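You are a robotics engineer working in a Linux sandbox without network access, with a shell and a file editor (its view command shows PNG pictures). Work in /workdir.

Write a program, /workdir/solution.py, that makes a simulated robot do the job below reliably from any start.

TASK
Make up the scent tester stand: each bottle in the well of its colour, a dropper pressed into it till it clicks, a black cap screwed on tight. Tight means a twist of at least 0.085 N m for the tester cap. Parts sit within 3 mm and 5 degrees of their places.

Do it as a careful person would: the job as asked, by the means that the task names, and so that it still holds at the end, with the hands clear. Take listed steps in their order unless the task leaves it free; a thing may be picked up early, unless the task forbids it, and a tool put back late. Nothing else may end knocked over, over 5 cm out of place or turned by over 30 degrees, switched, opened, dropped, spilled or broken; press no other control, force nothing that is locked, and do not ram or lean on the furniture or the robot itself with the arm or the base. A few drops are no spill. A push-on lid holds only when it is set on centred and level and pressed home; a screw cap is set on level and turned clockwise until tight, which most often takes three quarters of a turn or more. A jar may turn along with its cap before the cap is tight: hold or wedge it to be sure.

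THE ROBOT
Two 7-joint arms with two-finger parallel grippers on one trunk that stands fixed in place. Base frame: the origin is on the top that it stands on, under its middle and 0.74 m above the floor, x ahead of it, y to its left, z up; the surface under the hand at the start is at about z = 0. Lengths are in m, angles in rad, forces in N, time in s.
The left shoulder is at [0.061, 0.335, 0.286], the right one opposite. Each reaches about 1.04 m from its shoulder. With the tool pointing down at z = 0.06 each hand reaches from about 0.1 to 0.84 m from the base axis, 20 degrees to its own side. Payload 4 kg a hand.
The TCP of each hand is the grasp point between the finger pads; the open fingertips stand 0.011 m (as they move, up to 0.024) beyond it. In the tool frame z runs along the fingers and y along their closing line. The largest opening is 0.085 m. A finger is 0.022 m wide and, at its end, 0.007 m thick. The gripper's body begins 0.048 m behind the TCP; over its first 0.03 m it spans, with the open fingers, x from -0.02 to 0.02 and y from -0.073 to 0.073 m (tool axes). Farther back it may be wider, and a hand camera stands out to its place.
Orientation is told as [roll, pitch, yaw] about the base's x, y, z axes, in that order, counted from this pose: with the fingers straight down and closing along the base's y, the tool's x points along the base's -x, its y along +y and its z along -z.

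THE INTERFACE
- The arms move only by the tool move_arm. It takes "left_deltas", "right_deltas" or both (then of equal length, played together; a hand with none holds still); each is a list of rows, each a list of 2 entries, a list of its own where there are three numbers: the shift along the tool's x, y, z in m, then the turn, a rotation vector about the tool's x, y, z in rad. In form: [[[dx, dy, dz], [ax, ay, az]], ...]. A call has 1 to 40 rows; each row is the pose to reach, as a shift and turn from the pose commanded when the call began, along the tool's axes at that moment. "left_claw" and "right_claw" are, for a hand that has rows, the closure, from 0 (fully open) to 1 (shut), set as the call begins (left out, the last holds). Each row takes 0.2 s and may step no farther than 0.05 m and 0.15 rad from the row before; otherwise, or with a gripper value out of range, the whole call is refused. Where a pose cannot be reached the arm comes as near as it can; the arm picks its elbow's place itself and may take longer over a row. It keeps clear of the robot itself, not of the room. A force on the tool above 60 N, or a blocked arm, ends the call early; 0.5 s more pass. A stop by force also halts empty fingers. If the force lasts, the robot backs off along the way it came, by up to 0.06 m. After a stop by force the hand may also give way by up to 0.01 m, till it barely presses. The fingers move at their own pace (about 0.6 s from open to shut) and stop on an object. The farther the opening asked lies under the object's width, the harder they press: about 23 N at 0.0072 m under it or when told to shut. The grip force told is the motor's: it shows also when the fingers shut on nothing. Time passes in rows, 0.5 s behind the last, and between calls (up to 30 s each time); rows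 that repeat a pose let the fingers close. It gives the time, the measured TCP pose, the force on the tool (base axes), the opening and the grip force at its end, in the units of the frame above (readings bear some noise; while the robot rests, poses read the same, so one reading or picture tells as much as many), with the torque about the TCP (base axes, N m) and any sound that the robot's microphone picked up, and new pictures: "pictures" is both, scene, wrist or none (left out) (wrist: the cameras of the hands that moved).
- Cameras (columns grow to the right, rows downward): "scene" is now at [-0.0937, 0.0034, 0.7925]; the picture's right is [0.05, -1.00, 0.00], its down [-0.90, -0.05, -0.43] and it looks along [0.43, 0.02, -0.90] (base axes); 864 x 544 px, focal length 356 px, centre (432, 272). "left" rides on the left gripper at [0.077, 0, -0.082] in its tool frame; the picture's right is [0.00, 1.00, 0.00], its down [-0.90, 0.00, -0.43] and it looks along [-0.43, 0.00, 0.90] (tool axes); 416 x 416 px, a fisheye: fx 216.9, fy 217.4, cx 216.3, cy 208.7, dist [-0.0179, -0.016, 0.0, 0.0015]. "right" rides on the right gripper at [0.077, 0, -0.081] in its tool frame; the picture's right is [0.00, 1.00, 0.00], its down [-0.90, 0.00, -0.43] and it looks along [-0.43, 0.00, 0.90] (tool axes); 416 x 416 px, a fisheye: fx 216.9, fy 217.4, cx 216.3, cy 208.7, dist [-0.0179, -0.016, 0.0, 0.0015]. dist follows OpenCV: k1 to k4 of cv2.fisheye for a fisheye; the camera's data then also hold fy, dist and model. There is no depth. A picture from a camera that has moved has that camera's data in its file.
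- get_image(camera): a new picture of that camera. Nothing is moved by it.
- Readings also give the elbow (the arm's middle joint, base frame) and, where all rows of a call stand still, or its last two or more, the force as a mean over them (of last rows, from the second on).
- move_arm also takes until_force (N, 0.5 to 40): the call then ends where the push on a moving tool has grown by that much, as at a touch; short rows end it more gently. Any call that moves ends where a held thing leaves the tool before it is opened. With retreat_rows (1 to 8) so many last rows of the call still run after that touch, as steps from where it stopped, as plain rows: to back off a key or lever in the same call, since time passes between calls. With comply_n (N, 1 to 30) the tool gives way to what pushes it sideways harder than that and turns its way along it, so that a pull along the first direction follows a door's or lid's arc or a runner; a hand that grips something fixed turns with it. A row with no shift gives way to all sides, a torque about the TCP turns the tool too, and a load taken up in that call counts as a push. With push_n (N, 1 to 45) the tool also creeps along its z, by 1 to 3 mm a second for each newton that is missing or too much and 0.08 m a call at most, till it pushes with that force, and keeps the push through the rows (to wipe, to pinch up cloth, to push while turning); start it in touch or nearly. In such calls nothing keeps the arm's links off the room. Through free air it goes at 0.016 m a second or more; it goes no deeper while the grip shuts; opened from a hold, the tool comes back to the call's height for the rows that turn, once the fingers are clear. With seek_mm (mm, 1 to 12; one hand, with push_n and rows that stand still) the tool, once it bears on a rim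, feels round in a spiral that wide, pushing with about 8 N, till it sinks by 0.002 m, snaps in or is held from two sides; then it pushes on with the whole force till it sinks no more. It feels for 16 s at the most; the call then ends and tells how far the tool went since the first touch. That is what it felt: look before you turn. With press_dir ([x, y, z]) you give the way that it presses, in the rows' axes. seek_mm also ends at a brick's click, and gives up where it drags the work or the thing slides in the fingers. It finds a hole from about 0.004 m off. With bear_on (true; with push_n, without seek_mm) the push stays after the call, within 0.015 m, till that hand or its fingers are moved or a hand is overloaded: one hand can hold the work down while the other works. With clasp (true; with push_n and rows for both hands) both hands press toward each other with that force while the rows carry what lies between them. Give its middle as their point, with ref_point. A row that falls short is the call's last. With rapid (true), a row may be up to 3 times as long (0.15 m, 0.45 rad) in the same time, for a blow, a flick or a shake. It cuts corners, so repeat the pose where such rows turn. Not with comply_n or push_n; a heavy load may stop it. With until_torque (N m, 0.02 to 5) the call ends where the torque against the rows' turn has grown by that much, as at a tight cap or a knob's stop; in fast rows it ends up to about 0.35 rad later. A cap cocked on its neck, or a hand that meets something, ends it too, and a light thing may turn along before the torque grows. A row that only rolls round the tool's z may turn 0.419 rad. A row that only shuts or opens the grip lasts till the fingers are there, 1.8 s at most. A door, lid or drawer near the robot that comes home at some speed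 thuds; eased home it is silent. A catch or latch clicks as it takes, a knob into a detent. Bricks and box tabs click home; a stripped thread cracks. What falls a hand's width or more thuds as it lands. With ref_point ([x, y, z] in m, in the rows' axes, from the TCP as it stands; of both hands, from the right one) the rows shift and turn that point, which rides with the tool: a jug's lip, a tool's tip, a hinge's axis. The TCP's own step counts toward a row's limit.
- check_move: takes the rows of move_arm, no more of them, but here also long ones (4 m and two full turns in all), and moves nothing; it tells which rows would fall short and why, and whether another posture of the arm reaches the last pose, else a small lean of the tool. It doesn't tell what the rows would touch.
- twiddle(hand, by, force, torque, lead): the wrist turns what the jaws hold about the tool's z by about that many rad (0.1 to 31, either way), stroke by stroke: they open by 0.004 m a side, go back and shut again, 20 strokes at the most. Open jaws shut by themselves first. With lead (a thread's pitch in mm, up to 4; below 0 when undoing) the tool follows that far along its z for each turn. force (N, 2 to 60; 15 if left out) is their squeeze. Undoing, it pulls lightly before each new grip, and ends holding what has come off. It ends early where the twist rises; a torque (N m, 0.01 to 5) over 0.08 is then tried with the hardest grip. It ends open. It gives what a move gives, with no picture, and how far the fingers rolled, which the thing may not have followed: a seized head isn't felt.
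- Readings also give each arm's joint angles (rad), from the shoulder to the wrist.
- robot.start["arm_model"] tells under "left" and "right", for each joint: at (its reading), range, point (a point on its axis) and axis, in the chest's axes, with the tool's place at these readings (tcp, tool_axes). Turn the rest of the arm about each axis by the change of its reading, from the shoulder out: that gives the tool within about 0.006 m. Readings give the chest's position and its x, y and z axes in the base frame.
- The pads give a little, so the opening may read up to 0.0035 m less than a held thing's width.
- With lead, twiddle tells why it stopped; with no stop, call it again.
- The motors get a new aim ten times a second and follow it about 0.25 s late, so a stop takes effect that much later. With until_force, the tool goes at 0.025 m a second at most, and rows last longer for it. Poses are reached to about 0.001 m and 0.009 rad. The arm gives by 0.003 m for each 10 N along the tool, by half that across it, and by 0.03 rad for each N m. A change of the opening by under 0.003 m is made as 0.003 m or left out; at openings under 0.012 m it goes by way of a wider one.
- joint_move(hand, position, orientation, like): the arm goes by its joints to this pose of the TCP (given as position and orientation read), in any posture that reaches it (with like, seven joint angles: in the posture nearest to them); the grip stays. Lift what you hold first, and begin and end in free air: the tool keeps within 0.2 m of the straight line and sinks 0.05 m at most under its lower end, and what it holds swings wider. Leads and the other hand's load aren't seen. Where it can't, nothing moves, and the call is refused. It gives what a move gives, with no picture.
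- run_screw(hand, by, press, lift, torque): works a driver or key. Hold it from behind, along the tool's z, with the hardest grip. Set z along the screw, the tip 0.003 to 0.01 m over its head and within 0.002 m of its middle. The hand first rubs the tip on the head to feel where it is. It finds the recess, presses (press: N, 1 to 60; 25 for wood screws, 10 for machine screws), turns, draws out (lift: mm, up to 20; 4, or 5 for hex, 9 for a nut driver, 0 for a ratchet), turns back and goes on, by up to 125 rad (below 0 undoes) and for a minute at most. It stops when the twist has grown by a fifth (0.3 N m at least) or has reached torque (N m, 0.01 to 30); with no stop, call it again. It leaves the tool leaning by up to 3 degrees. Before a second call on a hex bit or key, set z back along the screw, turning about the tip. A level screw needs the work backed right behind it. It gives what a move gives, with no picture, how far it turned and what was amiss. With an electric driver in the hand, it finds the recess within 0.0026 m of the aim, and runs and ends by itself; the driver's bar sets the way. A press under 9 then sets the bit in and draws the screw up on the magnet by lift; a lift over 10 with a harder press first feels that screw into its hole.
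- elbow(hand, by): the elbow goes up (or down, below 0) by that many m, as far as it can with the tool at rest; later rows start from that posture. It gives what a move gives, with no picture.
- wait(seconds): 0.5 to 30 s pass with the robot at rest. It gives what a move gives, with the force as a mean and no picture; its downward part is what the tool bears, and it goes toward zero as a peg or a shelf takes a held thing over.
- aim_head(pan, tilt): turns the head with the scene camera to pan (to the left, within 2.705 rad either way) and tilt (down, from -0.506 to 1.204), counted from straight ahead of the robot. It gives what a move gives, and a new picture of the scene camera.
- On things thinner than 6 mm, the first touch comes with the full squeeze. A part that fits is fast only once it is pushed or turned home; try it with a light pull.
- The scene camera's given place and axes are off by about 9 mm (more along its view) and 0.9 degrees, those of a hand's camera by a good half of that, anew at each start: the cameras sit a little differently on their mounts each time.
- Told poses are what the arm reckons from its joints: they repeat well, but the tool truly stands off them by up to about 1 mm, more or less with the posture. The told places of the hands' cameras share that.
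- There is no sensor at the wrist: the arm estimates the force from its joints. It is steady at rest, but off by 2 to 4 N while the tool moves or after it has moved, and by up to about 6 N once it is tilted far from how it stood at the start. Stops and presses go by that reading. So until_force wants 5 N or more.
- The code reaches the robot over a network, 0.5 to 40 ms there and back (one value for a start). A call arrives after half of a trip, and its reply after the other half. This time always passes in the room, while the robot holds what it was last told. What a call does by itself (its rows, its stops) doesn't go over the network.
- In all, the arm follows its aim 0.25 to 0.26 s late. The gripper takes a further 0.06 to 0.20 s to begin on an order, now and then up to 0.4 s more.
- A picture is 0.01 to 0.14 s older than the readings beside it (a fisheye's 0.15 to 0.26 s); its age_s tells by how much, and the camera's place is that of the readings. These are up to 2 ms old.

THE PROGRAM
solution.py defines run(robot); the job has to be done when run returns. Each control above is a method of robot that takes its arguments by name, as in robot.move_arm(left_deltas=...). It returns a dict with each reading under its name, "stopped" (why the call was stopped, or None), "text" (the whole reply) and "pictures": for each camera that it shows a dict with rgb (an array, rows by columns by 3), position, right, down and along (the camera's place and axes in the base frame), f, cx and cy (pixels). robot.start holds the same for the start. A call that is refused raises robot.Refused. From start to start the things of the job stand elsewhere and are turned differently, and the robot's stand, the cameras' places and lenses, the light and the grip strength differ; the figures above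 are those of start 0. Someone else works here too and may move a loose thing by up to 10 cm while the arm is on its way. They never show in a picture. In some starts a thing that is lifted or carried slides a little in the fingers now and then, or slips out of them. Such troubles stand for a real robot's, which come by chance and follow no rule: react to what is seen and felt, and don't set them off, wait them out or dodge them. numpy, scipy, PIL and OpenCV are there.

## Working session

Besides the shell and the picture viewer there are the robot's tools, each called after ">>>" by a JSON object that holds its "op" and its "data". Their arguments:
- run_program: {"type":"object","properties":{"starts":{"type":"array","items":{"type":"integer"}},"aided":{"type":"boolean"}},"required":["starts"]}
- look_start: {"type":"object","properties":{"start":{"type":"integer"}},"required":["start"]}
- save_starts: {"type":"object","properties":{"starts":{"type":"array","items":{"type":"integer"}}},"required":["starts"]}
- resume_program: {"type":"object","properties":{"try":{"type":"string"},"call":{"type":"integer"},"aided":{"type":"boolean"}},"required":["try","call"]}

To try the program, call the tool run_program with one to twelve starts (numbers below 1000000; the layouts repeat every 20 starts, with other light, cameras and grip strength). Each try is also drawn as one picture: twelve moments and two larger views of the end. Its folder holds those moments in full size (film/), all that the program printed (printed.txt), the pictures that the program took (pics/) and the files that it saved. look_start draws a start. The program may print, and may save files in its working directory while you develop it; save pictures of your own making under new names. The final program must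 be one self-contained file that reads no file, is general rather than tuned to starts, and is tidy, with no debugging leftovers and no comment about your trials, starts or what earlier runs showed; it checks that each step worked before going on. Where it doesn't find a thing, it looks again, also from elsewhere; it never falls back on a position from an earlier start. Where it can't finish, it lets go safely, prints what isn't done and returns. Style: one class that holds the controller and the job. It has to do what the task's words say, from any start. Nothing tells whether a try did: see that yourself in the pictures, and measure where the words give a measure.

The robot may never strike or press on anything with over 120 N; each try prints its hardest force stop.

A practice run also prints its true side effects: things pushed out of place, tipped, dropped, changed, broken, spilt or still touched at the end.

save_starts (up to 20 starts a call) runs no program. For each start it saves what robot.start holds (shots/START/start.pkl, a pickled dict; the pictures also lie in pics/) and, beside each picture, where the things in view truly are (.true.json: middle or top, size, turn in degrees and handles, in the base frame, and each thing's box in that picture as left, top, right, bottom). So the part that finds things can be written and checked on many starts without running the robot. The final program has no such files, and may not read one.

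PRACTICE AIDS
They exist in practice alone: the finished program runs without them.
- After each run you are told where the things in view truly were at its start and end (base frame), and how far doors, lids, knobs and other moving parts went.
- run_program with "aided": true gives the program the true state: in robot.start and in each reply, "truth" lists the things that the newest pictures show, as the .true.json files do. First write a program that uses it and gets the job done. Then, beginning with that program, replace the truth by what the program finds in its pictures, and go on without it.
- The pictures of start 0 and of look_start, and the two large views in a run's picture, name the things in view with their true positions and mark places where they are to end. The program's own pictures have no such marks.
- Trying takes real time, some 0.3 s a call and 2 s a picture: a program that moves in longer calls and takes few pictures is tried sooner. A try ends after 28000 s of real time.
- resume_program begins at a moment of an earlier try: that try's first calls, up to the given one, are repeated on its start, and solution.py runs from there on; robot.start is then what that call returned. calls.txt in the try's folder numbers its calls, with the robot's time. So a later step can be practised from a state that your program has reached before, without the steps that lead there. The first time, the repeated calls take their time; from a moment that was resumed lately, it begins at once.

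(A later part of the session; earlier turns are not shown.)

```bash
cd /workdir; cat src/d_vision.py
```

```text
    # Seeing

    def look(self, camera):
        """A new picture, taken at rest."""
        self.command('wait', seconds=0.5)
        return self.view(camera, self.robot.get_image(camera=camera)['pictures'][camera])

    def view(self, camera, picture):
        """A picture with its camera, its edges, and which of its pixels show more than the robot."""
        told = shift(picture['position'])
        told[:3, :3] = Rotation.from_matrix(np.array([picture[axis] for axis in ('right', 'down', 'along')]).T).as_matrix()
        rgb = np.asarray(picture['rgb'], np.float32)
        view = Data(camera=camera, pose=told, colour=np.log(rgb + 8), edges=edge_field(rgb), dist=None,
                    focal=np.array([picture['f'], picture.get('fy', picture['f'])]),
                    centre=np.array([picture['cx'], picture['cy']]))
        view.grey, view.clear = view.colour.mean(2), 1
        if camera in HANDS:
            view.tool, view.opening = self.pose(camera), self.width(camera)
            view.pose = view.tool @ self.mounts.setdefault(camera, inv(view.tool) @ told)
            view.dist = np.r_[picture['dist'][::-1], 1]
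            view.clear = rays(view) @ view.pose[:3, 2] > 0.52
        view.clear = view.clear * cover(view, self.robot_blocks(camera))
        view.soft = blur(view.edges * view.clear[..., None], 1.2)
        return view

    def robot_blocks(self, camera):
        """The parts of the robot that may stand in a camera's way."""
        blocks = []
        for hand in HANDS:
            balls = np.vstack([finger_balls(self.width(hand)), body_balls(self.width(hand))])
            balls = placed([self.pose(hand)], balls[balls[:, 2] > -0.085] if hand == camera else balls)[0]
            if hand != camera:
                balls = np.vstack([balls, self.link_balls(hand, [self.posture(hand)])[0] + (0, 0, 0, 0.008)])
            blocks += ball_blocks(balls)
        return blocks + self.columns()

    def find_table(self, view):
        """Finds the table's far left corner, behind which the walls stand."""
        step = 0.005
        xs, ys = np.arange(-0.3, 1, step), np.arange(-0.85, 1, step)
        pixels = project(view, plane_grid(xs, ys, 0))
        grey = sample(blur(view.grey, 1), pixels)
        clear = cv2.erode(sample(view.clear, pixels), np.ones((5, 5))) > 0.99

        def far_edge(axis, places, part):
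            edge = np.minimum(np.abs(np.gradient(grey, axis=axis)) / 0.04, 1) * clear
            edge, seen = np.moveaxis(edge, axis, 0)[:, part], np.moveaxis(clear, axis, 0)[:, part]
            profile = spread(edge, 3, 1).sum(1) / (seen.sum(1) + 20)
            size = round(TABLE[axis] / step)
            return places[size + (profile[size:] * spread(profile, 13, 1)[:-size, 0]).argmax()]

        left = far_edge(1, ys, np.abs(xs - 0.3) < 0.35)
        self.corner = (far_edge(0, xs, np.abs(np.abs(ys - left + TABLE[1] / 2) - 0.44) < 0.14), left)

    def find_card(self, view):
        """Finds the instruction card by its edges and the lines that are printed on it."""
        half, height = CARD.width / 2, CARD.height
        across = np.array([(0, y, z) for y in np.linspace(-half, half, 30) for z in (0, 0.008, 0.138, 0.267)])
        upward = np.array([(0, y, z) for y in (-half, -0.067, 0.067, half) for z in np.linspace(0.01, 0.26, 30)])
        slopes = [np.minimum(np.abs(np.gradient(blur(view.grey, 0.7), axis=axis)) / 0.03, 1) for axis in (0, 1)]
        level, plumb = (blur(np.maximum(slopes[axis] - slopes[1 - axis], 0) * view.clear, 1.5) for axis in (0, 1))
        back, left = self.corner
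        offsets = plane_grid(back - CARD.setback + np.arange(-0.06, 0.06, 0.005),
                             left - TABLE[1] / 2 + np.arange(-0.25, 0.25, 0.005), 0).reshape(-1, 1, 3)
        best = 0
        for yaw in np.arange(-0.16, 0.17, 0.02):
            pose = self.card_pose(0, 0, yaw)
            score = (sample(level, project(view, moved(pose, across) + offsets)).mean(1)
                     + sample(plumb, project(view, moved(pose, upward) + offsets)).mean(1))
            if score.max() > best:
                best, self.card = score.max(), shift(offsets[score.argmax(), 0]) @ pose

    def shade(self, view):
        """Marks where a hand's view shows the open table, and how its colours differ from the table's."""
        view.pose = view.tool @ self.mounts[view.camera]
        view.rays, eye = rays(view), view.pose[:3, 3]
        ground = eye[:2] + view.rays[..., :2] * eye[2] / np.maximum(-view.rays[..., 2:], 1e-3)
        on_table = (np.abs(ground - self.corner + np.array(TABLE) / 2) < np.array(TABLE) / 2 - 0.015).all(2)
        view.table = view.clear * on_table * cover(view, self.room()[2:], 0.006)
        view.tone = tones(view.colour, view.table)

    def locate(self, fixture, views):
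        """Searches the views for the stand or the board; gives its pose, or None."""
        step = 0.004
        grid = plane_grid(*[edge - np.arange(0, size, step)[::-1] for edge, size in zip(self.corner, TABLE)],
                          2 * fixture.half[2])
        total, weight = 0, 1e-3
        for view in views:
            seen = view.table * (1 if fixture is STAND else cover(view, self.stand_blocks(), 0.008))
            pixels = project(view, grid)
            trust = sample(seen, pixels) * (0.3 / norm(grid - view.pose[:3, 3], axis=2)) ** 6
            total = total + trust * (sample(norm(view.tone, axis=2), pixels).clip(0, 0.5) - 0.25)
            weight = weight + trust
        beyond = (np.abs(plane_grid(*[step * np.arange(-45, 46)] * 2, 0)) - fixture.half).max(2)
        pattern = np.float32(beyond < 0) - 0.5 * ((beyond > 0.006) & (beyond < 0.018))
        gains = np.array([cv2.filter2D(total / weight, -1, cv2.warpAffine(
            pattern, cv2.getRotationMatrix2D((45, 45), degrees, 1), pattern.shape), borderType=cv2.BORDER_CONSTANT)
                          for degrees in range(0, 180, 3)])
        index, row, column = np.unravel_index(gains.argmax(), gains.shape)
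        pose = flat(*grid[row, column, :2], np.radians(3 * index))
        views = sorted(views, key=lambda view: 2 * norm(view.pose[:3, 3] - pose[:3, 3])
                       - agreement(view, pose, top_edges(fixture))[1])
        fits = [self.align(fixture, view, pose @ turn(angle * Z), 14) for view, angle in product(views[:2], (0, np.pi))]
        self.gain, self.fits = gains.max() / (beyond < 0).sum(), fits
        best = max(fits, key=lambda found: found.score * found.share)
        return best.pose if best.score * best.share > 0.3 else None

    @staticmethod
    def align(fixture, view, pose, slide):
        """Fits the stand or the board to a view, starting from a pose that is off by a few pixels."""
        edges = top_edges(fixture)
        pose = pose @ flat(*fit([(view, edges, lambda numbers: pose @ flat(*numbers))],
                                (0.01, 0.01, 0.05), (4, 3, 2, 1.5), slide))
        score, share = agreement(view, pose, edges)
        return Data(pose=pose, score=score, share=share)

    def stand_blocks(self, but_well=None):
        """The stand and what has been set into it."""
        blocks = [block(self.stand @ shift(STAND.half[2] * Z), STAND.half)]
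        for well, level in enumerate(self.level):
            if level and well != but_well:
                blocks += [block(self.seat(well, 0.0335), (0.015, 0.015, 0.0335)),
                           block(self.seat(well, 0.07), (0.007, 0.007, PARTS[KINDS[level - 1]].top - 0.076), 0.006)]
        return blocks

    def calibrate(self, hand, views):
        """Finds how the hand's camera truly sits on its mount, from views of the stand and the fingers."""
        def sight(view, edges, pose, loose):
            return view, edges, lambda numbers: (view.pose @ inv(nudge(numbers)) @ inv(view.pose)
                                                 @ pose @ flat(*numbers[6:] * loose))

        for slide, fingers in ((18, False), (3, True)):
            sights = [sight(view, top_edges(STAND), self.stand, 1) for view in views]
            for view in views if fingers else ():
                unmasked = Data(**vars(view) | {'clear': np.ones_like(view.clear), 'soft': blur(view.edges, 1.2)})
                sights.append(sight(unmasked, pad_edges(view.opening), view.tool, 0))
            numbers = fit(sights, [0.008] * 3 + [0.015] * 3 + [0.02] * 3, (4, 3, 2, 1.5), slide)
            scores = [agreement(view, place(numbers), edges)[0] for view, edges, place in sights]
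            self.mounts[hand], self.stand = self.mounts[hand] @ nudge(numbers), self.stand @ flat(*numbers[6:])
            for view in views:
                view.pose = view.tool @ self.mounts[hand]
        self.quality = scores

    def look_at(self, target, height, hands=HANDS, roll=None):
        """A picture of a place on the table from a hand's camera, or None if none gets there."""
        run = self.viewpoint(target, height, hands, roll)
        if run is None:
            return None
        self.attempt(run)
        self.set_opening(run.hand, WIDEST)
        return self.look(run.hand)

    def get_bearings(self):
        """Finds the walls, the card and the stand, tunes the hands' cameras and maps the table."""
        view = self.view('scene', self.command('aim_head', pan=0.0, tilt=1.12)['pictures']['scene'])
        self.find_table(view)
        self.find_card(view)
        middle = self.corner[1] - TABLE[1] / 2
        spots = [(0.42, 0.34), (0.17, 0.36), (0.4, 0), (0.17, 0), (0.17, -0.36), (0.42, -0.34)]
        views = [self.look_at((x, middle + y), 0.25) for x, y in spots]
        views = [view for view in views if view is not None]
        self.find_stand(views)
        for hand in HANDS:
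            way = -np.sign(self.posture(hand)[6])
            close = [self.look_at(self.stand[:2, 3], height, [hand], way * roll)
                     for roll, height in ((-2.2, 0.23), (-0.8, 0.16), (0.8, 0.23), (2.2, 0.16))]
            self.calibrate(hand, [view for view in close if view is not None])
        self.read_tags()
        for view in views:
            self.map_table(view)

    def survey(self, kind):
        """Searches the table from near by until a thing of the kind turns up."""
        middle = self.corner[1] - TABLE[1] / 2
        spots = np.array(list(product((0.1, 0.29, 0.48), middle + np.arange(-2, 3) * 0.22)))
        spots += self.random.uniform(-0.04, 0.04, 2)
        for spot in spots[np.argsort(norm(spots - self.last_place, axis=1))]:
            view = self.look_at(spot, 0.18)
            if view is not None:
                self.map_table(view)
            if any(thing.kind == kind and self.open_wells(thing) for thing in self.things):
                return

    def forget(self, thing):
        self.last_place = thing.pose[:2, 3]
        self.things = [other for other in self.things if other is not thing]
```

```bash
cd /workdir; cat src/e_plan.py
```

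```text
    # Planning

    def doubt(self, hand, pose):
        """The cost of a pose like one that has failed before."""
        return sum(hand == tried and np.abs(pose - before).max() < 0.04 for tried, before in self.failed)

    @staticmethod
    def squeeze(poses, opening, blocks):
        """The cost of how closely the hand passes the obstacles on its way down."""
        way = [shift(height * Z) @ poses[-1] for height in (0, 0.012, 0.03, 0.06)] + [poses[0]]
        gap = min(gaps(placed(way, finger_balls(opening)), blocks).min(),
                  gaps(placed(way, body_balls(opening)), blocks).min() - 0.003)
        return 50 * max(0.012 - gap, 0) if gap > 0.0005 else np.inf

    @staticmethod
    def sunk(tool, bite, opening, width):
        """The tool pushed on till its tips are a bite past its origin or near the table; else None."""
        tool = tool @ shift((bite - tip_reach(width)) * Z)
        back = max(0.0015 - lowest_tip(tool, (opening, width)), 0) / -tool[2, 2]
        return tool @ shift(-back * Z) if bite - back > 0.0025 else None

    def plain_grips(self, thing):
        """Grips round the thing's middle, from any side and at any lean."""
        part, upright = PARTS[thing.kind], is_upright(thing.pose)
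        anchor = thing.pose[:3, 3] + (0.009 * Z if upright and thing.kind == 'bottle' else 0)
        yaw = heading(thing.pose[:3, 0 if upright else 2])
        for quarter, lean in product(range(4), (0, 0.26, -0.26, 0.52, -0.52, 0.73, -0.73)):
            width = 2 * part.half[0 if upright or quarter % 2 == 0 else 2]
            tool = shift(anchor) @ turn((yaw + quarter * np.pi / 2) * Z) @ DOWN @ turn(lean * Y)
            for spare, cost in ((0.022, 0), (0.01, 0.25)):
                pose = self.sunk(tool @ shift(0.009 * np.sin(lean) * X), part.bite, width + spare, width)
                if pose is not None and width + spare < WIDEST:
                    yield Data(tool=pose, offset=inv(pose) @ thing.pose, opening=width + spare, width=width,
                               cost=cost + 0.9 * abs(lean), passable=False)

    def foot_grips(self, thing):
        """Grips across the foot of a lying thing that leave its head free for the other hand."""
        part = PARTS[thing.kind]
        taker = hand_balls(part.openings[0])
        for flip, pitch in product((0, np.pi), (0, 0.22, -0.18, 0.44, 0.66)):
            local = (shift((part.edge - 0.005 * abs(np.tan(pitch))) * Z) @ ACROSS @ turn(pitch * Y)
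                     @ shift(-0.011 * X) @ turn(flip * Z))
            meeting = inv(local @ shift((part.bite - tip_reach(part.foot_width)) * Z)) @ inv(shift(part.reach * Z) @ ALONG)
            if gaps(placed([meeting], taker), ball_blocks(body_balls(part.foot_width))).min() < 0.002:
                continue
            for roll, opening in product((0,) if thing.kind == 'bottle' else (0, 0.2, -0.2), part.openings):
                rolled = thing.pose @ turn(roll * Z)
                pose = self.sunk(rolled @ local, part.bite, opening, part.foot_width)
                if pose is not None:
                    cost = 0.9 * abs(pitch) + 1.6 * abs(roll) + 0.25 * (opening < part.openings[0]) + 0.03 * flip
                    yield Data(tool=pose, offset=inv(pose) @ rolled, opening=opening, width=part.foot_width,
                               cost=cost, passable=True)

    def open_wells(self, thing):
        """The wells that are ready for this thing."""
        ready = [well for well, level in enumerate(self.level) if level == KINDS.index(thing.kind)]
        return [well for well in ready if thing.kind != 'bottle' or well == thing.well]

    def insertion_poses(self, kind, offset, well, spin):
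        return approach(self.seat(well, PARTS[kind].seat) @ turn(spin * Z) @ inv(offset), 0.034)

    def insertion(self, hand, kind, offset, wells):
        """The best way for a hand to set what it holds into one of the wells, or None."""
        best = None
        count = 4 if kind == 'bottle' else 12
        for well in wells:
            blocks = self.clutter(but_well=well)
            for spin in np.arange(count) * 2 * np.pi / count:
                poses = self.insertion_poses(kind, offset, well, spin)
                run = self.stations(hand, poses)
                if run is None:
                    continue
                run.well, run.spin = well, spin
                run.cost += self.squeeze(poses, PARTS[kind].head_width + 0.01, blocks) + self.doubt(hand, poses[-1])
                run.cost += 0.1 * abs(run.postures[-1, 6] + SIDE[hand] * (kind == 'cap'))
                if run.cost < (best.cost if best else np.inf):
                    best = run
        return best

    def takers(self, thing, known):
        """For each hand, the well to which it had best take this thing when it is handed it."""
        wells = self.open_wells(thing)
        offset = shift(PARTS[thing.kind].reach * Z) @ ALONG
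        for hand, well in product(HANDS, wells):
            if (hand, well) not in known:
                known[hand, well] = self.insertion(hand, thing.kind, offset, [well])
        return {hand: min((Data(well=well, cost=known[hand, well].cost - (known[OTHER[hand], well] is None))
                           for well in wells if known[hand, well]), key=lambda way: way.cost, default=None)
                for hand in HANDS}

    def choose(self, things):
        """The best plan to bring one of the things to its well, or at least to a better place."""
        known, plans = {}, []
        for thing in things:
            upright = is_upright(thing.pose)
            takers = self.takers(thing, known)
            if not any(takers.values()) and thing.kind != 'bottle':
                continue
            blocks = self.clutter(but_thing=thing)
            grips = list(self.plain_grips(thing)) + ([] if upright else list(self.foot_grips(thing)))
            best = None
            for grip in sorted(grips, key=lambda grip: grip.cost + 4 * (not upright and not grip.passable)):
                direct = grip.passable or (upright and thing.kind == 'bottle')
                if best and best.cost < grip.cost + 4 * (not direct) - 1:
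                    break
                poses = approach(grip.tool, 0.048 if upright else 0.033)
                cost = grip.cost + self.squeeze(poses, grip.opening, blocks)
                for run in (self.stations(hand, poses) for hand in HANDS if cost < np.inf):
                    if run is None:
                        continue
                    if grip.passable:
                        goal = takers[OTHER[run.hand]]
                    else:
                        goal = direct and self.insertion(run.hand, thing.kind, grip.offset, self.open_wells(thing))
                    total = cost + run.cost + self.doubt(run.hand, grip.tool) + (goal.cost if goal else 5)
                    if best is None or total < best.cost:
                        best = Data(thing=thing, grip=grip, run=run, cost=total, well=goal.well if goal else None)
            plans += [best] if best else []
        if not plans:
            raise RuntimeError(f'there is no free grip on any {things[0].kind}')
        return min(plans, key=lambda plan: plan.cost)

    def meeting(self, giver):
        """Runs for both hands to pass a thing in the air, over a free part of the table."""
        held, taker = self.held[giver], OTHER[giver]
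        part, blocks, best = PARTS[held.kind], self.clutter(), None
        rise = np.pi / 4 - np.arcsin(held.offset[2, 2]) / 2
        for x, y, yaw in product((0.32, 0.39), (0, -0.08, 0.08), (0, 0.35, -0.35)):
            pose = flat(x, y, yaw + SIDE[taker] * np.pi / 2, 0.165) @ turn((np.pi / 2 - rise) * Y)
            give = pose @ inv(held.offset)
            giving = self.stations(giver, [give, give @ shift(-0.07 * Z)])
            below = gaps(np.array([x, y, 0.02, 0]), blocks)
            for flip in (0, np.pi) if giving else ():
                offset = shift(part.reach * Z) @ turn(flip * Z) @ ALONG
                take = pose @ inv(offset)
                taking = self.stations(taker, [take @ shift(-0.06 * Z), take])
                if taking is None or gaps(placed([give, take], body_balls(0.045)), blocks).min() < 0.015:
                    continue
                cost = (giving.cost + taking.cost + 0.3 * abs(yaw) + 4 * max(0.06 - below, 0)
                        + self.doubt(giver, give) + self.doubt(taker, take))
                if best is None or cost < best.cost:
                    best = Data(giving=giving, taking=taking, offset=offset, cost=cost)
        if best is None:
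            raise RuntimeError('the hands find no place to meet')
        return best

    def resting_place(self, hand):
        """A run that lays the held thing on a free spot in reach of both hands; a bottle upright if it can be."""
        held = self.held[hand]
        part, blocks, best = PARTS[held.kind], self.clutter(), None
        axis = held.offset[:3, 2]
        angle = np.arctan2(axis[0], -axis[2])
        if abs(axis[1]) > 0.7:
            lean = 0.0
        elif held.kind == 'bottle' and abs(angle) < 0.85:
            lean = angle
        else:
            lean = min((angle + np.pi / 2, angle - np.pi / 2, angle - 1.5 * np.pi, angle + 1.5 * np.pi),
                       key=lambda value: abs(value - 0.05))
        tool = DOWN @ turn(np.clip(lean, -0.75, 0.95) * Y)
        pose = tool @ held.offset
        slope = abs(pose[2, 2])
        lowest = min(pose[2, 3] - slope * part.half[2] - np.sqrt(max(1 - slope ** 2, 0)) * part.half[0],
                     lowest_tip(tool, (held.width,)))
        tool = shift(np.r_[-pose[:2, 3], 0.001 - lowest]) @ tool
        spots = [(x, y) for x, y in product(np.arange(0.2, 0.5, 0.03), np.arange(-0.27, 0.28, 0.03))
                 if all(0.26 < norm(arm.shoulder[:2] - (x, y)) < 0.67 for arm in self.arms.values())]
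        room = gaps(np.c_[spots, np.tile((0.01, 0), (len(spots), 1))], blocks)
        for index, yaw in product(np.argsort(-room)[:6], np.arange(8) * np.pi / 4):
            poses = approach(flat(*spots[index], yaw) @ tool, 0.02)
            run = self.stations(hand, poses)
            if run is not None:
                run.cost += self.squeeze(poses, held.width + 0.015, blocks) - 10 * min(room[index], 0.08)
                run.cost += self.doubt(hand, poses[-1])
                best = run if run.cost < (best.cost if best else np.inf) else best
        if best is None:
            raise RuntimeError(f'there is no free spot for the {held.kind}')
        return best

    def viewpoint(self, target, height, hands=HANDS, roll=None):
        """A run to where a hand's camera looks down on the target, with the wrist near a given roll."""
        blocks, best = self.room(), None
        for hand, yaw in product(hands, np.arange(12) * np.pi / 6):
            tool = flat(*target, yaw, height) @ DOWN @ shift(-0.04 * X)
            offset = tool[:2, 3] - self.arms[hand].shoulder[:2]
            for nearest in (0.22, 0.3):
                change = np.clip(norm(offset), nearest, 0.62) - norm(offset)
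                pose = shift(np.r_[unit(offset) * change, 0]) @ tool
                run = self.stations(hand, [pose])
                if run is None or gaps(placed([pose], body_balls(WIDEST)), blocks).min() < 0.025:
                    continue
                run.cost += 8 * abs(change) + (0 if roll is None else abs(run.postures[0, 6] - roll))
                best = run if best is None or run.cost < best.cost else best
        return best
```

```bash
cd /workdir; cat src/f_job.py
```

```text
    # The job

    def attempt(self, run, meeting=False):
        """Travels to a run, which counts as failed until it has been carried out."""
        self.trying = (run.hand, run.poses[-1])
        self.travel(run, meeting)

    def is_at(self, run, index):
        offset, rotation = between(self.pose(run.hand), run.poses[index])
        return (norm(offset) < (0.015 if index else 0.04) and norm(rotation) < 0.3
                and self.can_reach(run.hand, *run.poses[index:]))

    def candidates(self, kind):
        """The known things of a kind that a well is waiting for; searches if there are none."""
        for searching in (False, True):
            if searching:
                self.survey(kind)
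            things = [thing for thing in self.things if thing.kind == kind and self.open_wells(thing)]
            if things:
                return things
        raise RuntimeError(f'no {kind} was found')

    def close_in(self, kind):
        """Brings a hand over a thing, looking from high and from low; gives the plan for it."""
        plan = self.choose(self.candidates(kind))
        for _ in range(6):
            hand, thing = plan.run.hand, plan.thing
            self.attempt(plan.run)
            self.set_opening(hand, plan.grip.opening)
            self.map_table(self.look(hand))
            for index in (0, 1):
                if not any(thing is other for other in self.candidates(kind)):
                    plan = self.choose(self.candidates(kind))
                    break
                plan = self.choose([thing])
                if plan.run.hand != hand or not self.is_at(plan.run, index):
                    self.failed.append(self.trying) if index == 0 and not self.can_reach(hand, self.trying[1]) else None
                    break
                self.trying = (hand, plan.grip.tool)
                self.set_opening(hand, plan.grip.opening)
                self.reach(hand, *plan.run.poses[index:2])
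                if index:
                    return plan
                self.examine(thing, self.look(hand))
        raise RuntimeError(f'no hand got over a {kind}')

    def pick(self, plan):
        hand, grip, thing = plan.run.hand, plan.grip, plan.thing
        self.reach(hand, grip.tool, until_force=10)
        width = self.set_opening(hand, 0)
        if abs(width - grip.width) > (0.0012 if grip.passable and thing.kind == 'dropper' else 0.005):
            self.set_opening(hand, max(grip.opening, width + 0.006))
            self.forget(thing)
            raise RuntimeError(f'the grip on the {thing.kind} is {width * 1000:.1f} mm wide')
        self.forget(thing)
        self.held[hand] = Data(kind=thing.kind, well=thing.well, offset=grip.offset, width=width)
        self.reach(hand, plan.run.poses[0])
        self.check_held(hand, [self.look(hand)])

    def set_down(self, hand):
        held = self.held[hand]
        run = self.resting_place(hand)
        self.attempt(run)
        self.reach(hand, run.poses[1])
        self.glide(hand, run.poses[2], until_force=7)
        self.let_go(hand, held.width + 0.015)
        self.reach(hand, run.poses[0])
        self.map_table(self.look(hand))

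    def hand_over(self, giver):
        """Passes the held thing to the other hand, which takes it by its head."""
        taker, held = OTHER[giver], self.held[giver]
        part, meeting = PARTS[held.kind], self.meeting(giver)
        self.attempt(meeting.giving)
        self.attempt(meeting.taking, meeting=True)
        self.set_opening(taker, part.openings[0])
        self.check_held(giver, [self.look(giver), self.look(taker)])
        goal = self.pose(giver) @ held.offset @ inv(meeting.offset)
        for back in (0, 0.003):
            self.reach(taker, goal @ shift(-0.02 * Z))
            self.reach(taker, goal @ shift(-back * Z), until_force=10)
            width = self.set_opening(taker, 0)
            if abs(width - part.head_width) < 0.002:
                break
            self.set_opening(taker, part.openings[0])
        else:
            self.reach(taker, meeting.taking.poses[0])
            raise RuntimeError(f'the {taker} hand got no proper hold on the {held.kind}')
        self.held[taker] = Data(kind=held.kind, well=held.well, offset=meeting.offset, width=width)
        self.let_go(giver, part.openings[0])
        self.reach(giver, meeting.giving.poses[1])
        self.check_held(taker, [self.look(taker), self.look(giver)])

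    def line_up(self, hand, well):
        """Holds the thing just above its place, as freshly seen; gives the pose at which it is in."""
        held = self.held[hand]
        for _ in range(3):
            run = self.insertion(hand, held.kind, held.offset, [well])
            if run is None:
                break
            self.attempt(run)
            for index in (0, 1):
                view = self.look(hand)
                self.refit_stand(view)
                self.check_held(hand, [view])
                run.poses = self.insertion_poses(held.kind, held.offset, well, run.spin)
                if not self.is_at(run, index):
                    self.failed.append(self.trying)
                    break
                self.reach(hand, *run.poses[index:2])
            else:
                return run.poses[2]
        raise RuntimeError(f'the {hand} hand cannot get over well {well + 1}')

    def lower(self, hand, goal, slack):
        """Lowers the thing into its place, feeling for it if need be; tells whether it went in."""
        self.glide(hand, shift(-0.006 * Z) @ goal, until_force=7)
        if self.pose(hand)[2, 3] - goal[2, 3] > slack:
            self.press(hand, 10, seek_mm=4, press_dir=(-goal[2, :3]).tolist())
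        return self.pose(hand)[2, 3] - goal[2, 3] < slack

    def seat_bottle(self, hand, goal):
        return self.lower(hand, goal, 0.006)

    def seat_dropper(self, hand, goal):
        self.sounds = ''
        if self.lower(hand, goal, 0.0045):
            for force in (18, 24, 32):
                if 'snap' not in self.sounds:
                    self.press(hand, force, rows=8)
        return 'snap' in self.sounds

    def free_roll(self, hand, well, way):
        """How far the hand can roll one way over a well, up to a stroke's half."""
        pose, blocks = self.pose(hand), self.clutter(but_well=well) + self.arm_blocks(OTHER[hand])
        for angle in np.arange(0.1, 2.05, 0.1):
            if (gaps(placed([pose @ turn(way * angle * Z)], body_balls(0.04)), blocks).min() < 0.004
                    or abs(self.posture(hand)[6] + SIDE[hand] * way * angle) > 2.5):
                break
        return angle - 0.1

    def roll(self, hand, angle, **options):
        rows = [[[0, 0, 0], [0, 0, float(step)]] for step in np.linspace(0, angle, int(abs(angle) / 0.35) + 2)[1:]]
        self.command('move_arm', **{hand + '_deltas': rows}, **options)

    def screw_cap(self, hand, well):
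        """Turns the cap on, stroke by stroke, until it has run down its thread and is tight."""
        start = self.pose(hand)
        ahead = self.free_roll(hand, well, 1)
        self.press(hand, 5, rows=3)
        self.roll(hand, ahead, push_n=5)
        self.let_go(hand, PARTS['cap'].head_width + 0.01)
        tight = 0
        for _ in range(16):
            back = self.free_roll(hand, well, -1)
            self.roll(hand, -back)
            reply = self.command('twiddle', hand=hand, by=max(self.free_roll(hand, well, 1), 0.5),
                                 force=20, torque=CAP_TORQUE, lead=3.0)
            tight = tight + 1 if 'torque asked' in reply['text'] else 0
            if tight == 2:
                return start[2, 3] - self.pose(hand)[2, 3] > 0.001
        return False

    def insert(self, hand, well):
        kind = self.held[hand].kind
        for _ in range(3):
            goal = self.line_up(hand, well)
            if kind == 'cap':
                done = self.lower(hand, goal, 0.005)
            else:
                done = self.seat_bottle(hand, goal) if kind == 'bottle' else self.seat_dropper(hand, goal)
            if done:
                break
            self.rise(hand)
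        else:
            raise RuntimeError(f'the {kind} does not go into its place at well {well + 1}')
        if kind == 'cap' and not self.screw_cap(hand, well):
            print(f'The cap at well {well + 1} did not get tight.')
        self.let_go(hand, PARTS[kind].head_width + 0.01)
        self.level[well] += 1
        self.rise(hand)
        self.confirm(well, self.look(hand))

    def mount(self, kind):
        """Brings one thing of a kind to its place, or to a spot from where that can be done."""
        plan = self.close_in(kind)
        self.pick(plan)
        hand = plan.run.hand
        if plan.well is None:
            return self.set_down(hand)
        if plan.grip.passable:
            self.hand_over(hand)
            hand = OTHER[hand]
        self.insert(hand, plan.well)

    def clear_hands(self):
        """Puts down what the hands hold and draws them up."""
        for hand in HANDS:
            if self.held[hand] is None and self.width(hand) < 0.02:
                self.set_opening(hand, 0.028)
            self.rise(hand)
        for hand in HANDS:
            if self.held[hand] is not None:
                self.set_down(hand)

    def persist(self, step, done, tries):
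        """Repeats a step until it is done, starting afresh after each setback."""
        for _ in range(tries):
            if done():
                break
            self.trying = None
            try:
                self.clear_hands()
                step()
            except (RuntimeError, self.robot.Refused) as setback:
                print(f'Setback at {self.state["t"]:.0f} s: {setback}')
                self.failed += [self.trying] if self.trying else []
        return done()

    def work(self):
        if self.persist(self.get_bearings, lambda: self.tags is not None, 3):
            for level, kind in enumerate(KINDS):
                self.persist(lambda: self.mount(kind), lambda: level not in self.level, 16)
        self.persist(self.finish, lambda: self.finished, 3)
        for well, level in enumerate(self.level):
            if level < len(KINDS):
                print(f'Not done: well {well + 1} lacks its {", ".join(KINDS[level:])}.')

    def finish(self):
        for hand in HANDS:
            self.park(hand)
        self.finished = True


def run(robot):
    TesterStand(robot).work()
```

```bash
cd /workdir; cat dev/t_photo.py; echo ------; cat dev/t_prep.py; echo ------; cat dev/t_true.py; echo -----; cat dev/t_cal.py; echo -----; cat dev/lg.py; echo ----; cat dev/log.py; echo ----; cat dev/build.sh
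```

```text
from t_true import *
D=pickle.load(open('/tmp/drop.pkl','rb'))
def cast(kind, eye, sights):
    depth, normals = np.full(len(sights), np.inf), np.zeros_like(sights)
    for is_round, low, high, half in PARTS[kind].solids:
        crossings = (np.array([[(-half, -half, low)], [(half, half, high)]]) - eye) / (sights + 1e-12)
        near, far = crossings.min(0), crossings.max(0)
        if is_round:
            slant = (sights[:, :2] ** 2).sum(1, keepdims=True)
            middle = -sights[:, :2] @ eye[:2, None] / slant
            root = np.sqrt(np.maximum(middle ** 2 - (eye[:2] @ eye[:2] - half ** 2) / slant, 0))
            near[:, :2], far[:, :2] = middle - root, middle + root
        entry = near.max(1)
        hit = (entry < far.min(1)) & (entry < depth)
        depth[hit] = entry[hit]
        normals[hit] = np.where(near[hit, 2:] == entry[hit, None], Z, (eye + sights[hit] * entry[hit, None]) * (1, 1, 0) / half)
    return depth, normals
def photo(v,u,radius=6,hp=3.,sb=.8,opt='',step=np.pi/20,ss=1):
    eye=v.pose[:3,3]; ray=sample(v.rays,u); d=(eye[2]-.0075)/-ray[2]; R=int(217*.016/d)+4
    if hp<1: hp=hp*R
    pale=cv2.erode(np.float32((v.tone.mean(2)>-.75)&(np.ptp(v.tone,axis=2)<.3))*v.clear,np.ones((5,5)))
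    detail=(v.grey-blur(v.grey*pale,hp)/(blur(pale,hp)+1e-3))*pale
    if 'c' in opt:
        s=2.5*np.sqrt((cv2.getRectSubPix(detail,(2*R+1,2*R+1),tuple(map(float,u)))**2).mean()); detail=np.tanh(detail/s)*s
    g=plane_grid(*[np.arange(-R,R+1.)]*2,0)[...,1::-1]; sights=sample(v.rays,u+g).reshape(-1,3)
    patch=sample(detail,u+plane_grid(*[np.arange(-R-radius,R+radius+1.)]*2,0)[...,1::-1])
    res=[]
    for yaw in np.arange(0,2*np.pi-.01,step):
        pose=lying_pose('dropper',*(eye+ray*d)[:2],yaw); depth,n=cast('dropper',moved(inv(pose),eye),sights@pose[:3,:3])
        m=np.float32(depth<9).reshape(2*R+1,-1,1); B=[m,n.reshape(2*R+1,-1,3)]
        if 'x' in opt: B+=[m*g/R]
        if 'h' in opt: h=(1-m)*blur(m,R/4)[...,None]; B+=[h]
        if 'H' in opt: B+=[h*g/R]
        if 'q' in opt: B+=[B[1][...,:1]**2,B[1][...,:1]*B[1][...,1:2]]
        B=blur(np.float32(np.dstack(B)),sb); B=B-blur(B,hp); B=B.reshape(-1,B.shape[2])
        w,U=np.linalg.eigh(B.T@B); Q=np.float32(B@U/np.sqrt(w+.02*w.max()*('r' in opt)+1e-3))
        E=sum(cv2.matchTemplate(patch,q.reshape(2*R+1,-1),cv2.TM_CCORR)**2 for q in np.ascontiguousarray(Q.T))
        k=np.unravel_index(E.argmax(),E.shape); r2=sample(v.rays,u+np.array(k[::-1])-radius)
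        tot=(patch[k[0]:k[0]+2*R+1,k[1]:k[1]+2*R+1]**2).sum()
        res.append((E.max(),lying_pose('dropper',*(eye+r2*(eye[2]-.0075)/-r2[2])[:2],yaw),E.max()/tot))
    res.sort(key=lambda r:-r[0]); best=res[0]
    other=max(r[0] for r in res if r[1][:2,2]@best[1][:2,2]<.6)
    return best[1],best[2],other/best[0]
def test(**k):
    out=[];t=time.time()
    for s in D:
        pose,r2,amb=photo(s.view,project(s.view,s.c)+(1.3,-.7),**k); s.pose=pose; s.r2=r2; s.amb=amb; out.append((s.d,norm(pose[:2,3]-s.c[:2])*1e3,r2,amb))
    A=np.array(out); txt=''
    for lo,hi in((0,.18),(.18,.3),(.3,.4)):
        B=A[(A[:,0]>lo)&(A[:,0]<hi)]
        if len(B): txt+=f' | n{len(B)} e50 {np.median(B[:,1]):.2f} >3: {(B[:,1]>3).sum()} r2 {np.median(B[:,2]):.2f} amb {np.percentile(B[:,3],[50,90])}'
    print(k,txt,'%.0f ms'%((time.time()-t)/len(D)*1e3),flush=True)
if __name__=='__main__':
    for k in eval(sys.argv[1]): test(**k)
------
"""cache small patches for dropper experiments"""
from t_true import *
out=[]
for run in sys.argv[1:]:
    j,L=calibrated(run)
    for i,e in enumerate(L):
        if e['tag'] not in('look_at','close_in'): continue
        v=None
        for t in e['truth']:
            c=np.array(t['centre'])
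            if 'insert' not in t['name'] or c[2]>0.01 or norm(c-e['picture']['position'])>.4: continue
            if v is None: v=view(j,e); j.shade(v)
            u=project(v,c)
            if sample(cv2.erode(v.table,np.ones((15,15))),u)<1 or (u<45).any() or (u>370).any(): continue
            o=np.int32(u)-44; sl=(slice(o[1],o[1]+89),slice(o[0],o[0]+89))
            p=Data(**{k:(x[sl].copy() if isinstance(x,np.ndarray) and x.shape[:2]==(416,416) else x) for k,x in vars(v).items() if k!='truth'}); p.centre=v.centre-o
            if sample(blur(v.tone.mean(2),2),u)<-.6: continue
            out.append(Data(view=p,c=c,d=norm(c-v.pose[:3,3]),tag=f'{run[9:]}:{i}'))
pickle.dump(out,open('/tmp/drop.pkl','wb')); print(len(out))
------
"""fit each true thing in each view, starting at its true centre; store scores"""
from t_cal import *
NAMES = ['jasmine', 'orange', 'apple', 'peony', 'sandalwood']
def kind_of(n): return 'cap' if 'cap' in n else 'dropper' if 'insert' in n else 'bottle' if n.split()[0] in NAMES else None
def calibrated(r):
    j,L,V=bearings(r); return j,L
if __name__=='__main__':
    r=sys.argv[1]; j,L=calibrated(r); R=[]
    for i,e in enumerate(L):
        if e['tag'] not in('look_at','close_in'): continue
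        v=view(j,e); j.shade(v)
        for t in e['truth']:
            k=kind_of(t['name']); c=np.array(t['centre'])
            if not k or c[2]>0.04: continue
            u=project(v,c); d=norm(c-v.pose[:3,3])
            if sample(cv2.erode(v.table,np.ones((9,9))),u)<1 or d>0.42: continue
            t0=time.time(); s=search(v,k,c[2]>0.03,0,u,6)
            R.append(dict(run=r,i=i,kind=k,name=t['name'],c=c,yaw=t['yaw'],d=d,score=s.score,share=s.share,err=(s.pose[:3,3]-c)[:2]*1e3,pose=s.pose,dt=time.time()-t0))
    pickle.dump(R,open(f'/tmp/true_{r}.pkl','wb'))
-----
from lg import *
import time
np.set_printoptions(precision=2,suppress=True,linewidth=170)
def bearings(run,verbose=False):
    j,L=load(run); V=[view(j,e) for e in L if e['tag']=='look_at'][:14]
    t=time.time()
    for v in V[:6]: j.shade(v)
    j.stand=j.locate(STAND,V[:6]); g=(float(round(j.gain,2)),[float(round(f.score*f.share,2)) for f in j.fits]); j.board=j.locate(BOARD,V[:6])
    st=[t for e in L for t in e['truth'] or [] if 'stand' in t['name']]
    if verbose: print(run,'t %.1f'%(time.time()-t),'gain',g,(float(round(j.gain,2)),[float(round(f.score*f.share,2)) for f in j.fits]),j.stand[:2,3]*1e3,np.degrees(heading(j.stand[:3,0])),st and (st[0]['centre'],st[0]['yaw']),'board',j.board[:2,3]*1e3,np.degrees(heading(j.board[:3,0])))
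    for h in HANDS:
        m0=j.mounts[h]; t=time.time(); j.calibrate(h,[v for v in V[6:] if v.camera==h])
        if verbose: print('  ',h,'t %.1f'%(time.time()-t),np.r_[between(m0,j.mounts[h])]*1e3,j.stand[:2,3]*1e3,'%.2f'%np.degrees(heading(j.stand[:3,0])),np.array(j.quality).T.tolist().__repr__()[:0],np.array(j.quality).T.ravel())
    return j,L,V
def draw(v,pose,edges,im=None,s=2,col=(255,0,0)):
    if im is None: im=cv2.resize(v.rgb,None,fx=s,fy=s,interpolation=cv2.INTER_CUBIC)
    for u in (drawn(v,pose,edges)[0]+.5)*s-.5:
        if 0<=u[0]<im.shape[1]-1 and 0<=u[1]<im.shape[0]-1: im[int(round(u[1])),int(round(u[0]))]=col
    return im
if __name__=='__main__':
    ims=[]
    for r in sys.argv[1:]:
        j,L,V=bearings(r,True)
        for v in (V[7],):
            j.shade(v); im=draw(v,j.stand,top_edges(STAND),col=(0,255,255)); ims.append(draw(v,j.board,top_edges(BOARD),im))
    sheet(ims,2)
-----
import sys,pickle,glob; sys.path.insert(0,'/workdir/dev')
from sol import *
def load(run):
    L=pickle.load(open(f'/workdir/runs/{run}/log.pkl','rb')); j=TesterStand(Data(start=L['start'])); j.corner,j.card=L['corner'],L['card']
    return j,L['log']
def rgb(e): return cv2.imdecode(np.frombuffer(e['png'],np.uint8),1)
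def setup(j,e,mounts=False):
    j.state=e['state']; j.held={h:v and Data(**v) for h,v in e['held'].items()}; j.level=list(e['level'])
    if mounts: j.mounts={k:v.copy() for k,v in e['mounts'].items()}
def view(j,e,mounts=False):
    setup(j,e,mounts); v=j.view(e['camera'],dict(e['picture'],rgb=rgb(e))); v.rgb=rgb(e); v.truth=e['truth']; return v
def sheet(ims,cols,name='pics/m.png'):
    H=max(i.shape[0] for i in ims);W=max(i.shape[1] for i in ims)
    ims=[cv2.copyMakeBorder(np.ascontiguousarray(i),0,H-i.shape[0],0,W-i.shape[1],0) for i in ims]
    while len(ims)%cols: ims.append(ims[0]*0)
    cv2.imwrite('/workdir/'+name,np.vstack([np.hstack(ims[i:i+cols]) for i in range(0,len(ims),cols)])[...,::-1])
def label(im,t):
    im=np.ascontiguousarray(im); cv2.putText(im,str(t),(2,11),0,.4,(255,0,0),1); return im
if __name__=='__main__':
    j,L=load(sys.argv[1]); sheet([label(rgb(L[int(i)]),f"{i} {L[int(i)]['tag']}") for i in sys.argv[2:]],4)
----


import pickle, sys, traceback, time
NAMES = ['jasmine', 'orange', 'apple', 'peony', 'sandalwood']


class Logged(TesterStand):
    """dev only: logs views and calls"""
    def __init__(self, robot):
        super().__init__(robot)
        self.log, self.calls, self.truth = [], [], robot.start.get('truth')
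        self.out = open('trace.txt', 'w')

    def say(self, *a):
        print(f'{self.state["t"]:7.1f}', *a, file=self.out, flush=True)

    def command(self, control, **k):
        t0 = self.state['t']
        try:
            return super().command(control, **k)
        finally:
            o = self.state
            if control != 'wait':
                hand = k.get('hand') or ('left' if 'left_deltas' in k else 'right')
                extra = [l for l in o.get('text', '').split('\n') if not l.startswith(('left', 'right', 'chest', 'head', 't:', 'truth', 'picture')) and len(l) < 250]
                dq = '' if 'like' not in k else 'dq %.2f' % np.abs(np.array(k['like']) - self.posture(hand)).max()
                f = sys._getframe(1); names = []
                while f and len(names) < 4:
                    names.append(f.f_code.co_name); f = f.f_back
                self.say('  ', '<'.join(names[:3]), hand[0], 'dt %.1f' % (o['t'] - t0), np.round(o[hand + '_position'], 4).tolist(), 'w', o[hand + '_grip_width'],
                         'F', o[hand + '_contact_force'], 'q', np.round(self.posture(hand), 2).tolist(), dq,
                         {a: b for a, b in k.items() if a in ('by', 'until_force', 'push_n', 'seek_mm')} or '', extra or '')

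    def look(self, camera):
        self.command('wait', seconds=0.5)
        o = self.robot.get_image(camera=camera)
        self.truth = o.get('truth')
        view = self.view(camera, o['pictures'][camera])
        f = sys._getframe(1)
        view.truth, view.index = self.truth, len(self.log)
        self.log.append(dict(camera=camera, tag=f.f_code.co_name, up=f.f_back.f_code.co_name, truth=self.truth,
                             picture={k: v for k, v in o['pictures'][camera].items() if k != 'rgb'},
                             png=cv2.imencode('.png', o['pictures'][camera]['rgb'])[1].tobytes(),
                             state={k: v for k, v in self.state.items() if k not in ('pictures', 'truth', 'text')},
                             held={h: v and dict(vars(v)) for h, v in self.held.items()}, level=list(self.level),
                             things=[(t.kind, t.well, t.pose.copy()) for t in self.things], stand=self.stand, board=self.board,
                             mounts={k: v.copy() for k, v in self.mounts.items()}, trying=self.trying))
        self.say('LOOK', len(self.log) - 1, camera, f.f_code.co_name)
        for hand in HANDS:
            held = self.held[hand]
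            if held and self.truth:
                want = self.pose(hand) @ held.offset
                near = min(self.truth, key=lambda t: norm(np.array(t['centre']) - want[:3, 3]))
                err = self.pose(hand)[:3, :3].T @ (np.array(near['centre']) - want[:3, 3]) * 1000
                if norm(err) < 40:
                    tilt = np.degrees(np.arccos(np.clip(want[2, 2], -1, 1)))
                    self.say('HELD', hand, held.kind, 'err', err.round(1).tolist(), 'tilt', round(tilt), near['tilt'], 'SLID' if norm(err) > 2.5 else '')
        return view

    def choose(self, things):
        plan = super().choose(things)
        g = plan.grip
        self.say('PLAN', plan.thing.kind, plan.thing.pose[:3, 3].round(3).tolist(), plan.run.hand, 'well', plan.well, 'cost %.2f' % plan.cost,
                 'lean %.0f' % np.degrees(np.arccos(min(1, -g.tool[2, 2]))), 'open', round(g.opening, 3), 'pass', g.passable, 'off', g.offset[:3, 3].round(4).tolist())
        return plan

    def persist(self, step, done, tries):
        def traced():
            try:
                step()
            except Exception as e:
                self.say('SETBACK', repr(e), [f.name for f in traceback.extract_tb(e.__traceback__)][2:])
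                raise
        return super().persist(traced, done, tries)

    def work(self):
        try:
            super().work()
        finally:
            pickle.dump(dict(log=self.log, start={k: v for k, v in self.robot.start.items() if k != 'pictures'}, corner=self.corner, card=self.card), open('log.pkl', 'wb'))
            print('END t', self.state['t'], 'level', self.level, 'pics', len(self.log))


def run(robot):
    Logged(robot).work()
----
#!/bin/bash
# build.sh out [addon...]
cd /workdir; out=$1; shift
cat src/a_head.py src/b_optics.py src/c_motion.py src/d_vision.py src/e_plan.py src/f_job.py "$@" > $out
python3 -m py_compile $out
```

```bash
cd /workdir; cat dev/aid.py; echo -----; echo ----; cat dev/fake.py | head -150
```

```text
class Aided(Logged):
    """dev only: truth in place of sight"""
    def true(self, view, word):
        return [t for t in (view.truth or []) if word in t['name']]

    def take_fixtures(self, view):
        for t in self.true(view, 'stand'):
            self.stand = flat(*t['centre'][:2], np.radians(t['yaw']))
        for t in self.true(view, 'board'):
            self.board = flat(*t['centre'][:2], np.radians(t['yaw']))

    def find_stand(self, views):
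        for view in views:
            self.take_fixtures(view)

    def calibrate(self, hand, views):
        self.find_stand(views)

    def read_tags(self):
        self.tags = True

    def refit_stand(self, view):
        self.take_fixtures(view)

    def check_held(self, hand, views):
        pass

    def confirm(self, well, view):
        pass

    def examine(self, thing, view):
        self.map_table(view)

    def let_go(self, hand, opening):
        held = self.held[hand]
        if held is not None:
            self.dropped = self.pose(hand) @ held.offset
        super().let_go(hand, opening)

    def map_table(self, view):
        self.take_fixtures(view)
        for t in view.truth or []:
            name, c = t['name'], np.array(t['centre'])
            kind = 'cap' if 'cap' in name else 'dropper' if 'insert' in name else 'bottle' if name.split()[0] in NAMES else None
            if kind is None or c[2] > 0.043:
                continue
            well = NAMES.index(name.split()[0]) if kind == 'bottle' else None
            old = [o for o in self.things if o.kind == kind and (o.well == well if kind == 'bottle' else norm(o.pose[:3, 3] - c) < 0.012)]
            yaw = np.radians(t['yaw']) + np.pi * (kind == 'cap')
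            if kind != 'bottle' and old:
                yaw = heading(old[0].pose[:3, 2])
            elif hasattr(self, 'dropped') and norm(self.dropped[:3, 3] - c) < 0.02 and kind != 'bottle':
                yaw = heading(self.dropped[:3, 2])
            pose = upright_pose(kind, *c[:2], yaw) if c[2] > PARTS[kind].lying[0] + 0.003 else lying_pose(kind, *c[:2], yaw)
            if old:
                if norm(old[0].pose[:3, 3] - c) > 0.004:
                    self.say('MOVED', name, old[0].pose[:3, 3].round(3), c)
                old[0].pose = pose
            else:
                self.things.append(Data(kind=kind, well=well, pose=pose))
                self.say('NEW', t)
        for thing in list(self.things):
            if norm(thing.pose[:2, 3] - view.pose[:2, 3]) < 0.13 and not any(norm(np.array(t['centre']) - thing.pose[:3, 3]) < 0.013 for t in view.truth):
                self.say('GONE', thing.kind, thing.pose[:3, 3].round(3))
                self.forget(thing)


def run(robot):
    Aided(robot).work()
-----
----
import sys,pickle,time,os; sys.path.insert(0,'/workdir/dev')
import importlib
S=importlib.import_module(os.environ.get('MOD','sol_aid')); globals().update(vars(S))
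from lay import things
BOARD={0:(.38,-.065),1:(.41,-.29),2:(.4,-.18),3:(.41,-.18),4:(.4,-.17),5:(.38,-.09),6:(.4,-.27),7:(.34,-.08),8:(.38,-.11),9:(.38,-.15),10:(.3,-.17),11:(.38,-.17),12:(.39,-.15),13:(.39,-.16),14:(.39,-.05),15:(.38,-.17),16:(.37,-.15),17:(.39,-.17),18:(.39,-.26),19:(.29,-.16)}
class Fake:
    class Refused(Exception): pass
    def __init__(s,k,T=None):
        os.chdir('/workdir')
        s.start=pickle.load(open(f'shots/{k}/start.pkl','rb')); s.j=TesterStand(Data(start=s.start)); s.t=0
        s.q={h:s.j.posture(h) for h in HANDS}; s.w={h:.085 for h in HANDS}; s.hold={h:None for h in HANDS}; s.obj=[]; s.turned=0
        s.fixed=[dict(name='dropper board',centre=[*BOARD[k],.007],yaw=0,tilt=0)]
        for t in T or things(k):
            n=t['name'];c=t['centre'];a=np.radians(t['yaw'])
            if 'stand' in n: s.fixed.append(t); s.stand=flat(*c[:2],a)
            elif 'cap' in n: s.obj.append(Data(name=n,kind='cap',pose=lying_pose('cap',*c[:2],a+np.pi)))
            elif 'insert' in n: s.obj.append(Data(name=n,kind='dropper',pose=lying_pose('dropper',*c[:2],a)))
            else: s.obj.append(Data(name=n,kind='bottle',pose=upright_pose('bottle',*c[:2],a)))
        os.makedirs(f'/tmp/f{os.getpid()}',exist_ok=True); os.chdir(f'/tmp/f{os.getpid()}')
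    def P(s,h): return s.j.forward(h,[s.q[h]])[0][0]
    def ik(s,h,T,q):
        q=np.array(q,float)
        for _ in range(30):
            Ps=s.j.forward(h,np.vstack([q,q+1e-4*np.eye(7)]))[0]
            e=np.concatenate(between(Ps[0],T))
            if norm(e)<1e-5: break
            D=inv(Ps[0])@Ps[1:]; J=np.c_[D[:,:3,3],D[:,2,1],D[:,0,2],D[:,1,0]].T/1e-4
            q+=np.clip(J.T@np.linalg.solve(J@J.T+1e-5*np.eye(6),e),-.3,.3)
        return q
    def reply(s,**k):
        o=dict(t=round(s.t,1),stopped=None,text='')
        for h in HANDS:
            T=s.P(h)
            if s.hold[h]: s.hold[h][0].pose=T@s.hold[h][1]
            o.update({h+'_position':T[:3,3].tolist(),h+'_orientation':Rotation.from_matrix((T@DOWN)[:3,:3]).as_euler('xyz').tolist(),h+'_joint angles':s.q[h].tolist(),h+'_grip_width':s.w[h],h+'_contact_force':0})
        o.update(k); return o
    def aim_head(s,**k): return s.reply(pictures=s.start['pictures'])
    def wait(s,seconds): s.t+=seconds; return s.reply()
    def get_image(s,camera):
        p=dict(s.start['pictures'][camera]); T=s.P(camera); p['position']=moved(T,[.077,0,-.082]); p['rgb']=p['rgb'][:8,:8]
        tr=[dict(name=o.name,centre=o.pose[:3,3].round(4).tolist(),tilt=0,yaw=np.degrees(heading(o.pose[:3,0 if is_upright(o.pose) else 2]))+180*(o.kind=='cap')) for o in s.obj]
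        return dict(pictures={camera:p},truth=tr+s.fixed)
    def joint_move(s,hand,position,orientation,like):
        T=shift(position); T[:3,:3]=Rotation.from_euler('xyz',orientation).as_matrix(); q=s.ik(hand,T@DOWN,like)
        s.t+=.5+2.95*np.abs(q-s.q[hand]).max(); s.q[hand]=q; return s.reply()
    def check_move(s,**k): return dict(text='every row is in reach')
    def twiddle(s,hand,by,**k):
        s.t+=8; s.turned+=by; s.q[hand]=s.ik(hand,s.P(hand)@turn(by*Z)@shift(.001*Z),s.q[hand])
        return s.reply(text='torque asked' if s.turned>7 else '')
    def move_arm(s,**k):
        h='left' if 'left_deltas' in k else 'right'; rows=k[h+'_deltas']; assert len(rows)<=40
        T0=s.P(h); extra={}; s.t+=.5+.2*len(rows)+2*('until_force' in k)
        for a,b in rows: s.q[h]=s.ik(h,T0@shift(a)@turn(b),s.q[h])
        if s.hold[h] and 'until_force' in k:
            o=s.hold[h][0]; c=(s.P(h)@s.hold[h][1])[:3,3]; l=moved(inv(s.stand),c)
            if abs(l[0])<.15 and abs(l[1])<.04 and c[2]<PARTS[o.kind].seat: s.q[h]=s.ik(h,shift((PARTS[o.kind].seat-c[2])*Z)@s.P(h),s.q[h]); extra['stopped']='force'; s.turned=0
        if k.get('push_n',0)>14: extra['heard']='snap'
        c=k.get(h+'_claw')
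        if c is not None:
            s.t+=.6; s.reply(); s.w[h]=.085*(1-c)
            if c<1: s.hold[h]=None
            else:
                T=s.P(h); o=min(s.obj,key=lambda o:norm(o.pose[:3,3]-moved(T,.018*Z))); off=inv(T)@o.pose; p=PARTS[o.kind]
                if norm(off[:3,3]-.018*Z)<.035:
                    s.hold[h]=(o,off); s.w[h]=2*p.half[2] if abs(off[1,2])>.7 else p.head_width if off[2,2]<-.9 else p.foot_width if abs(off[0,3])>.012 else 2*p.half[0]
        return s.reply(**extra)
def go(k,T=None,tag=None):
    t=time.time(); r=Fake(k,T); j=Aided(r); j.unhidden=(lambda f:(lambda v:f(v) if v.camera=='scene' else None))(j.unhidden); j.work()
    tr=open('trace.txt').read(); open(f'/tmp/trace{tag or k}.txt','w').write(tr)
    print('start',tag or k,'cpu %.0f'%(time.time()-t),'relays',tr.count('let_go<set_down'),'parks',tr.count('swing<park'))
if __name__=='__main__' or True:
    for k in sys.argv[1:]: go(int(k))
```

```bash
cd /workdir; ls; ls runs | tail; cd dev; ./build.sh dev/sol.py; python3 lg.py 011_start0 0 1 2 3 4 5 14 15 16 17 18 19
```

```text
dev
pics
runs
shots
solution.py
src
start0
005_start8
006_start0
007_start0
008_start0
009_start0
010_start0
011_start0
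011_start1
011_start15
011_start19
```

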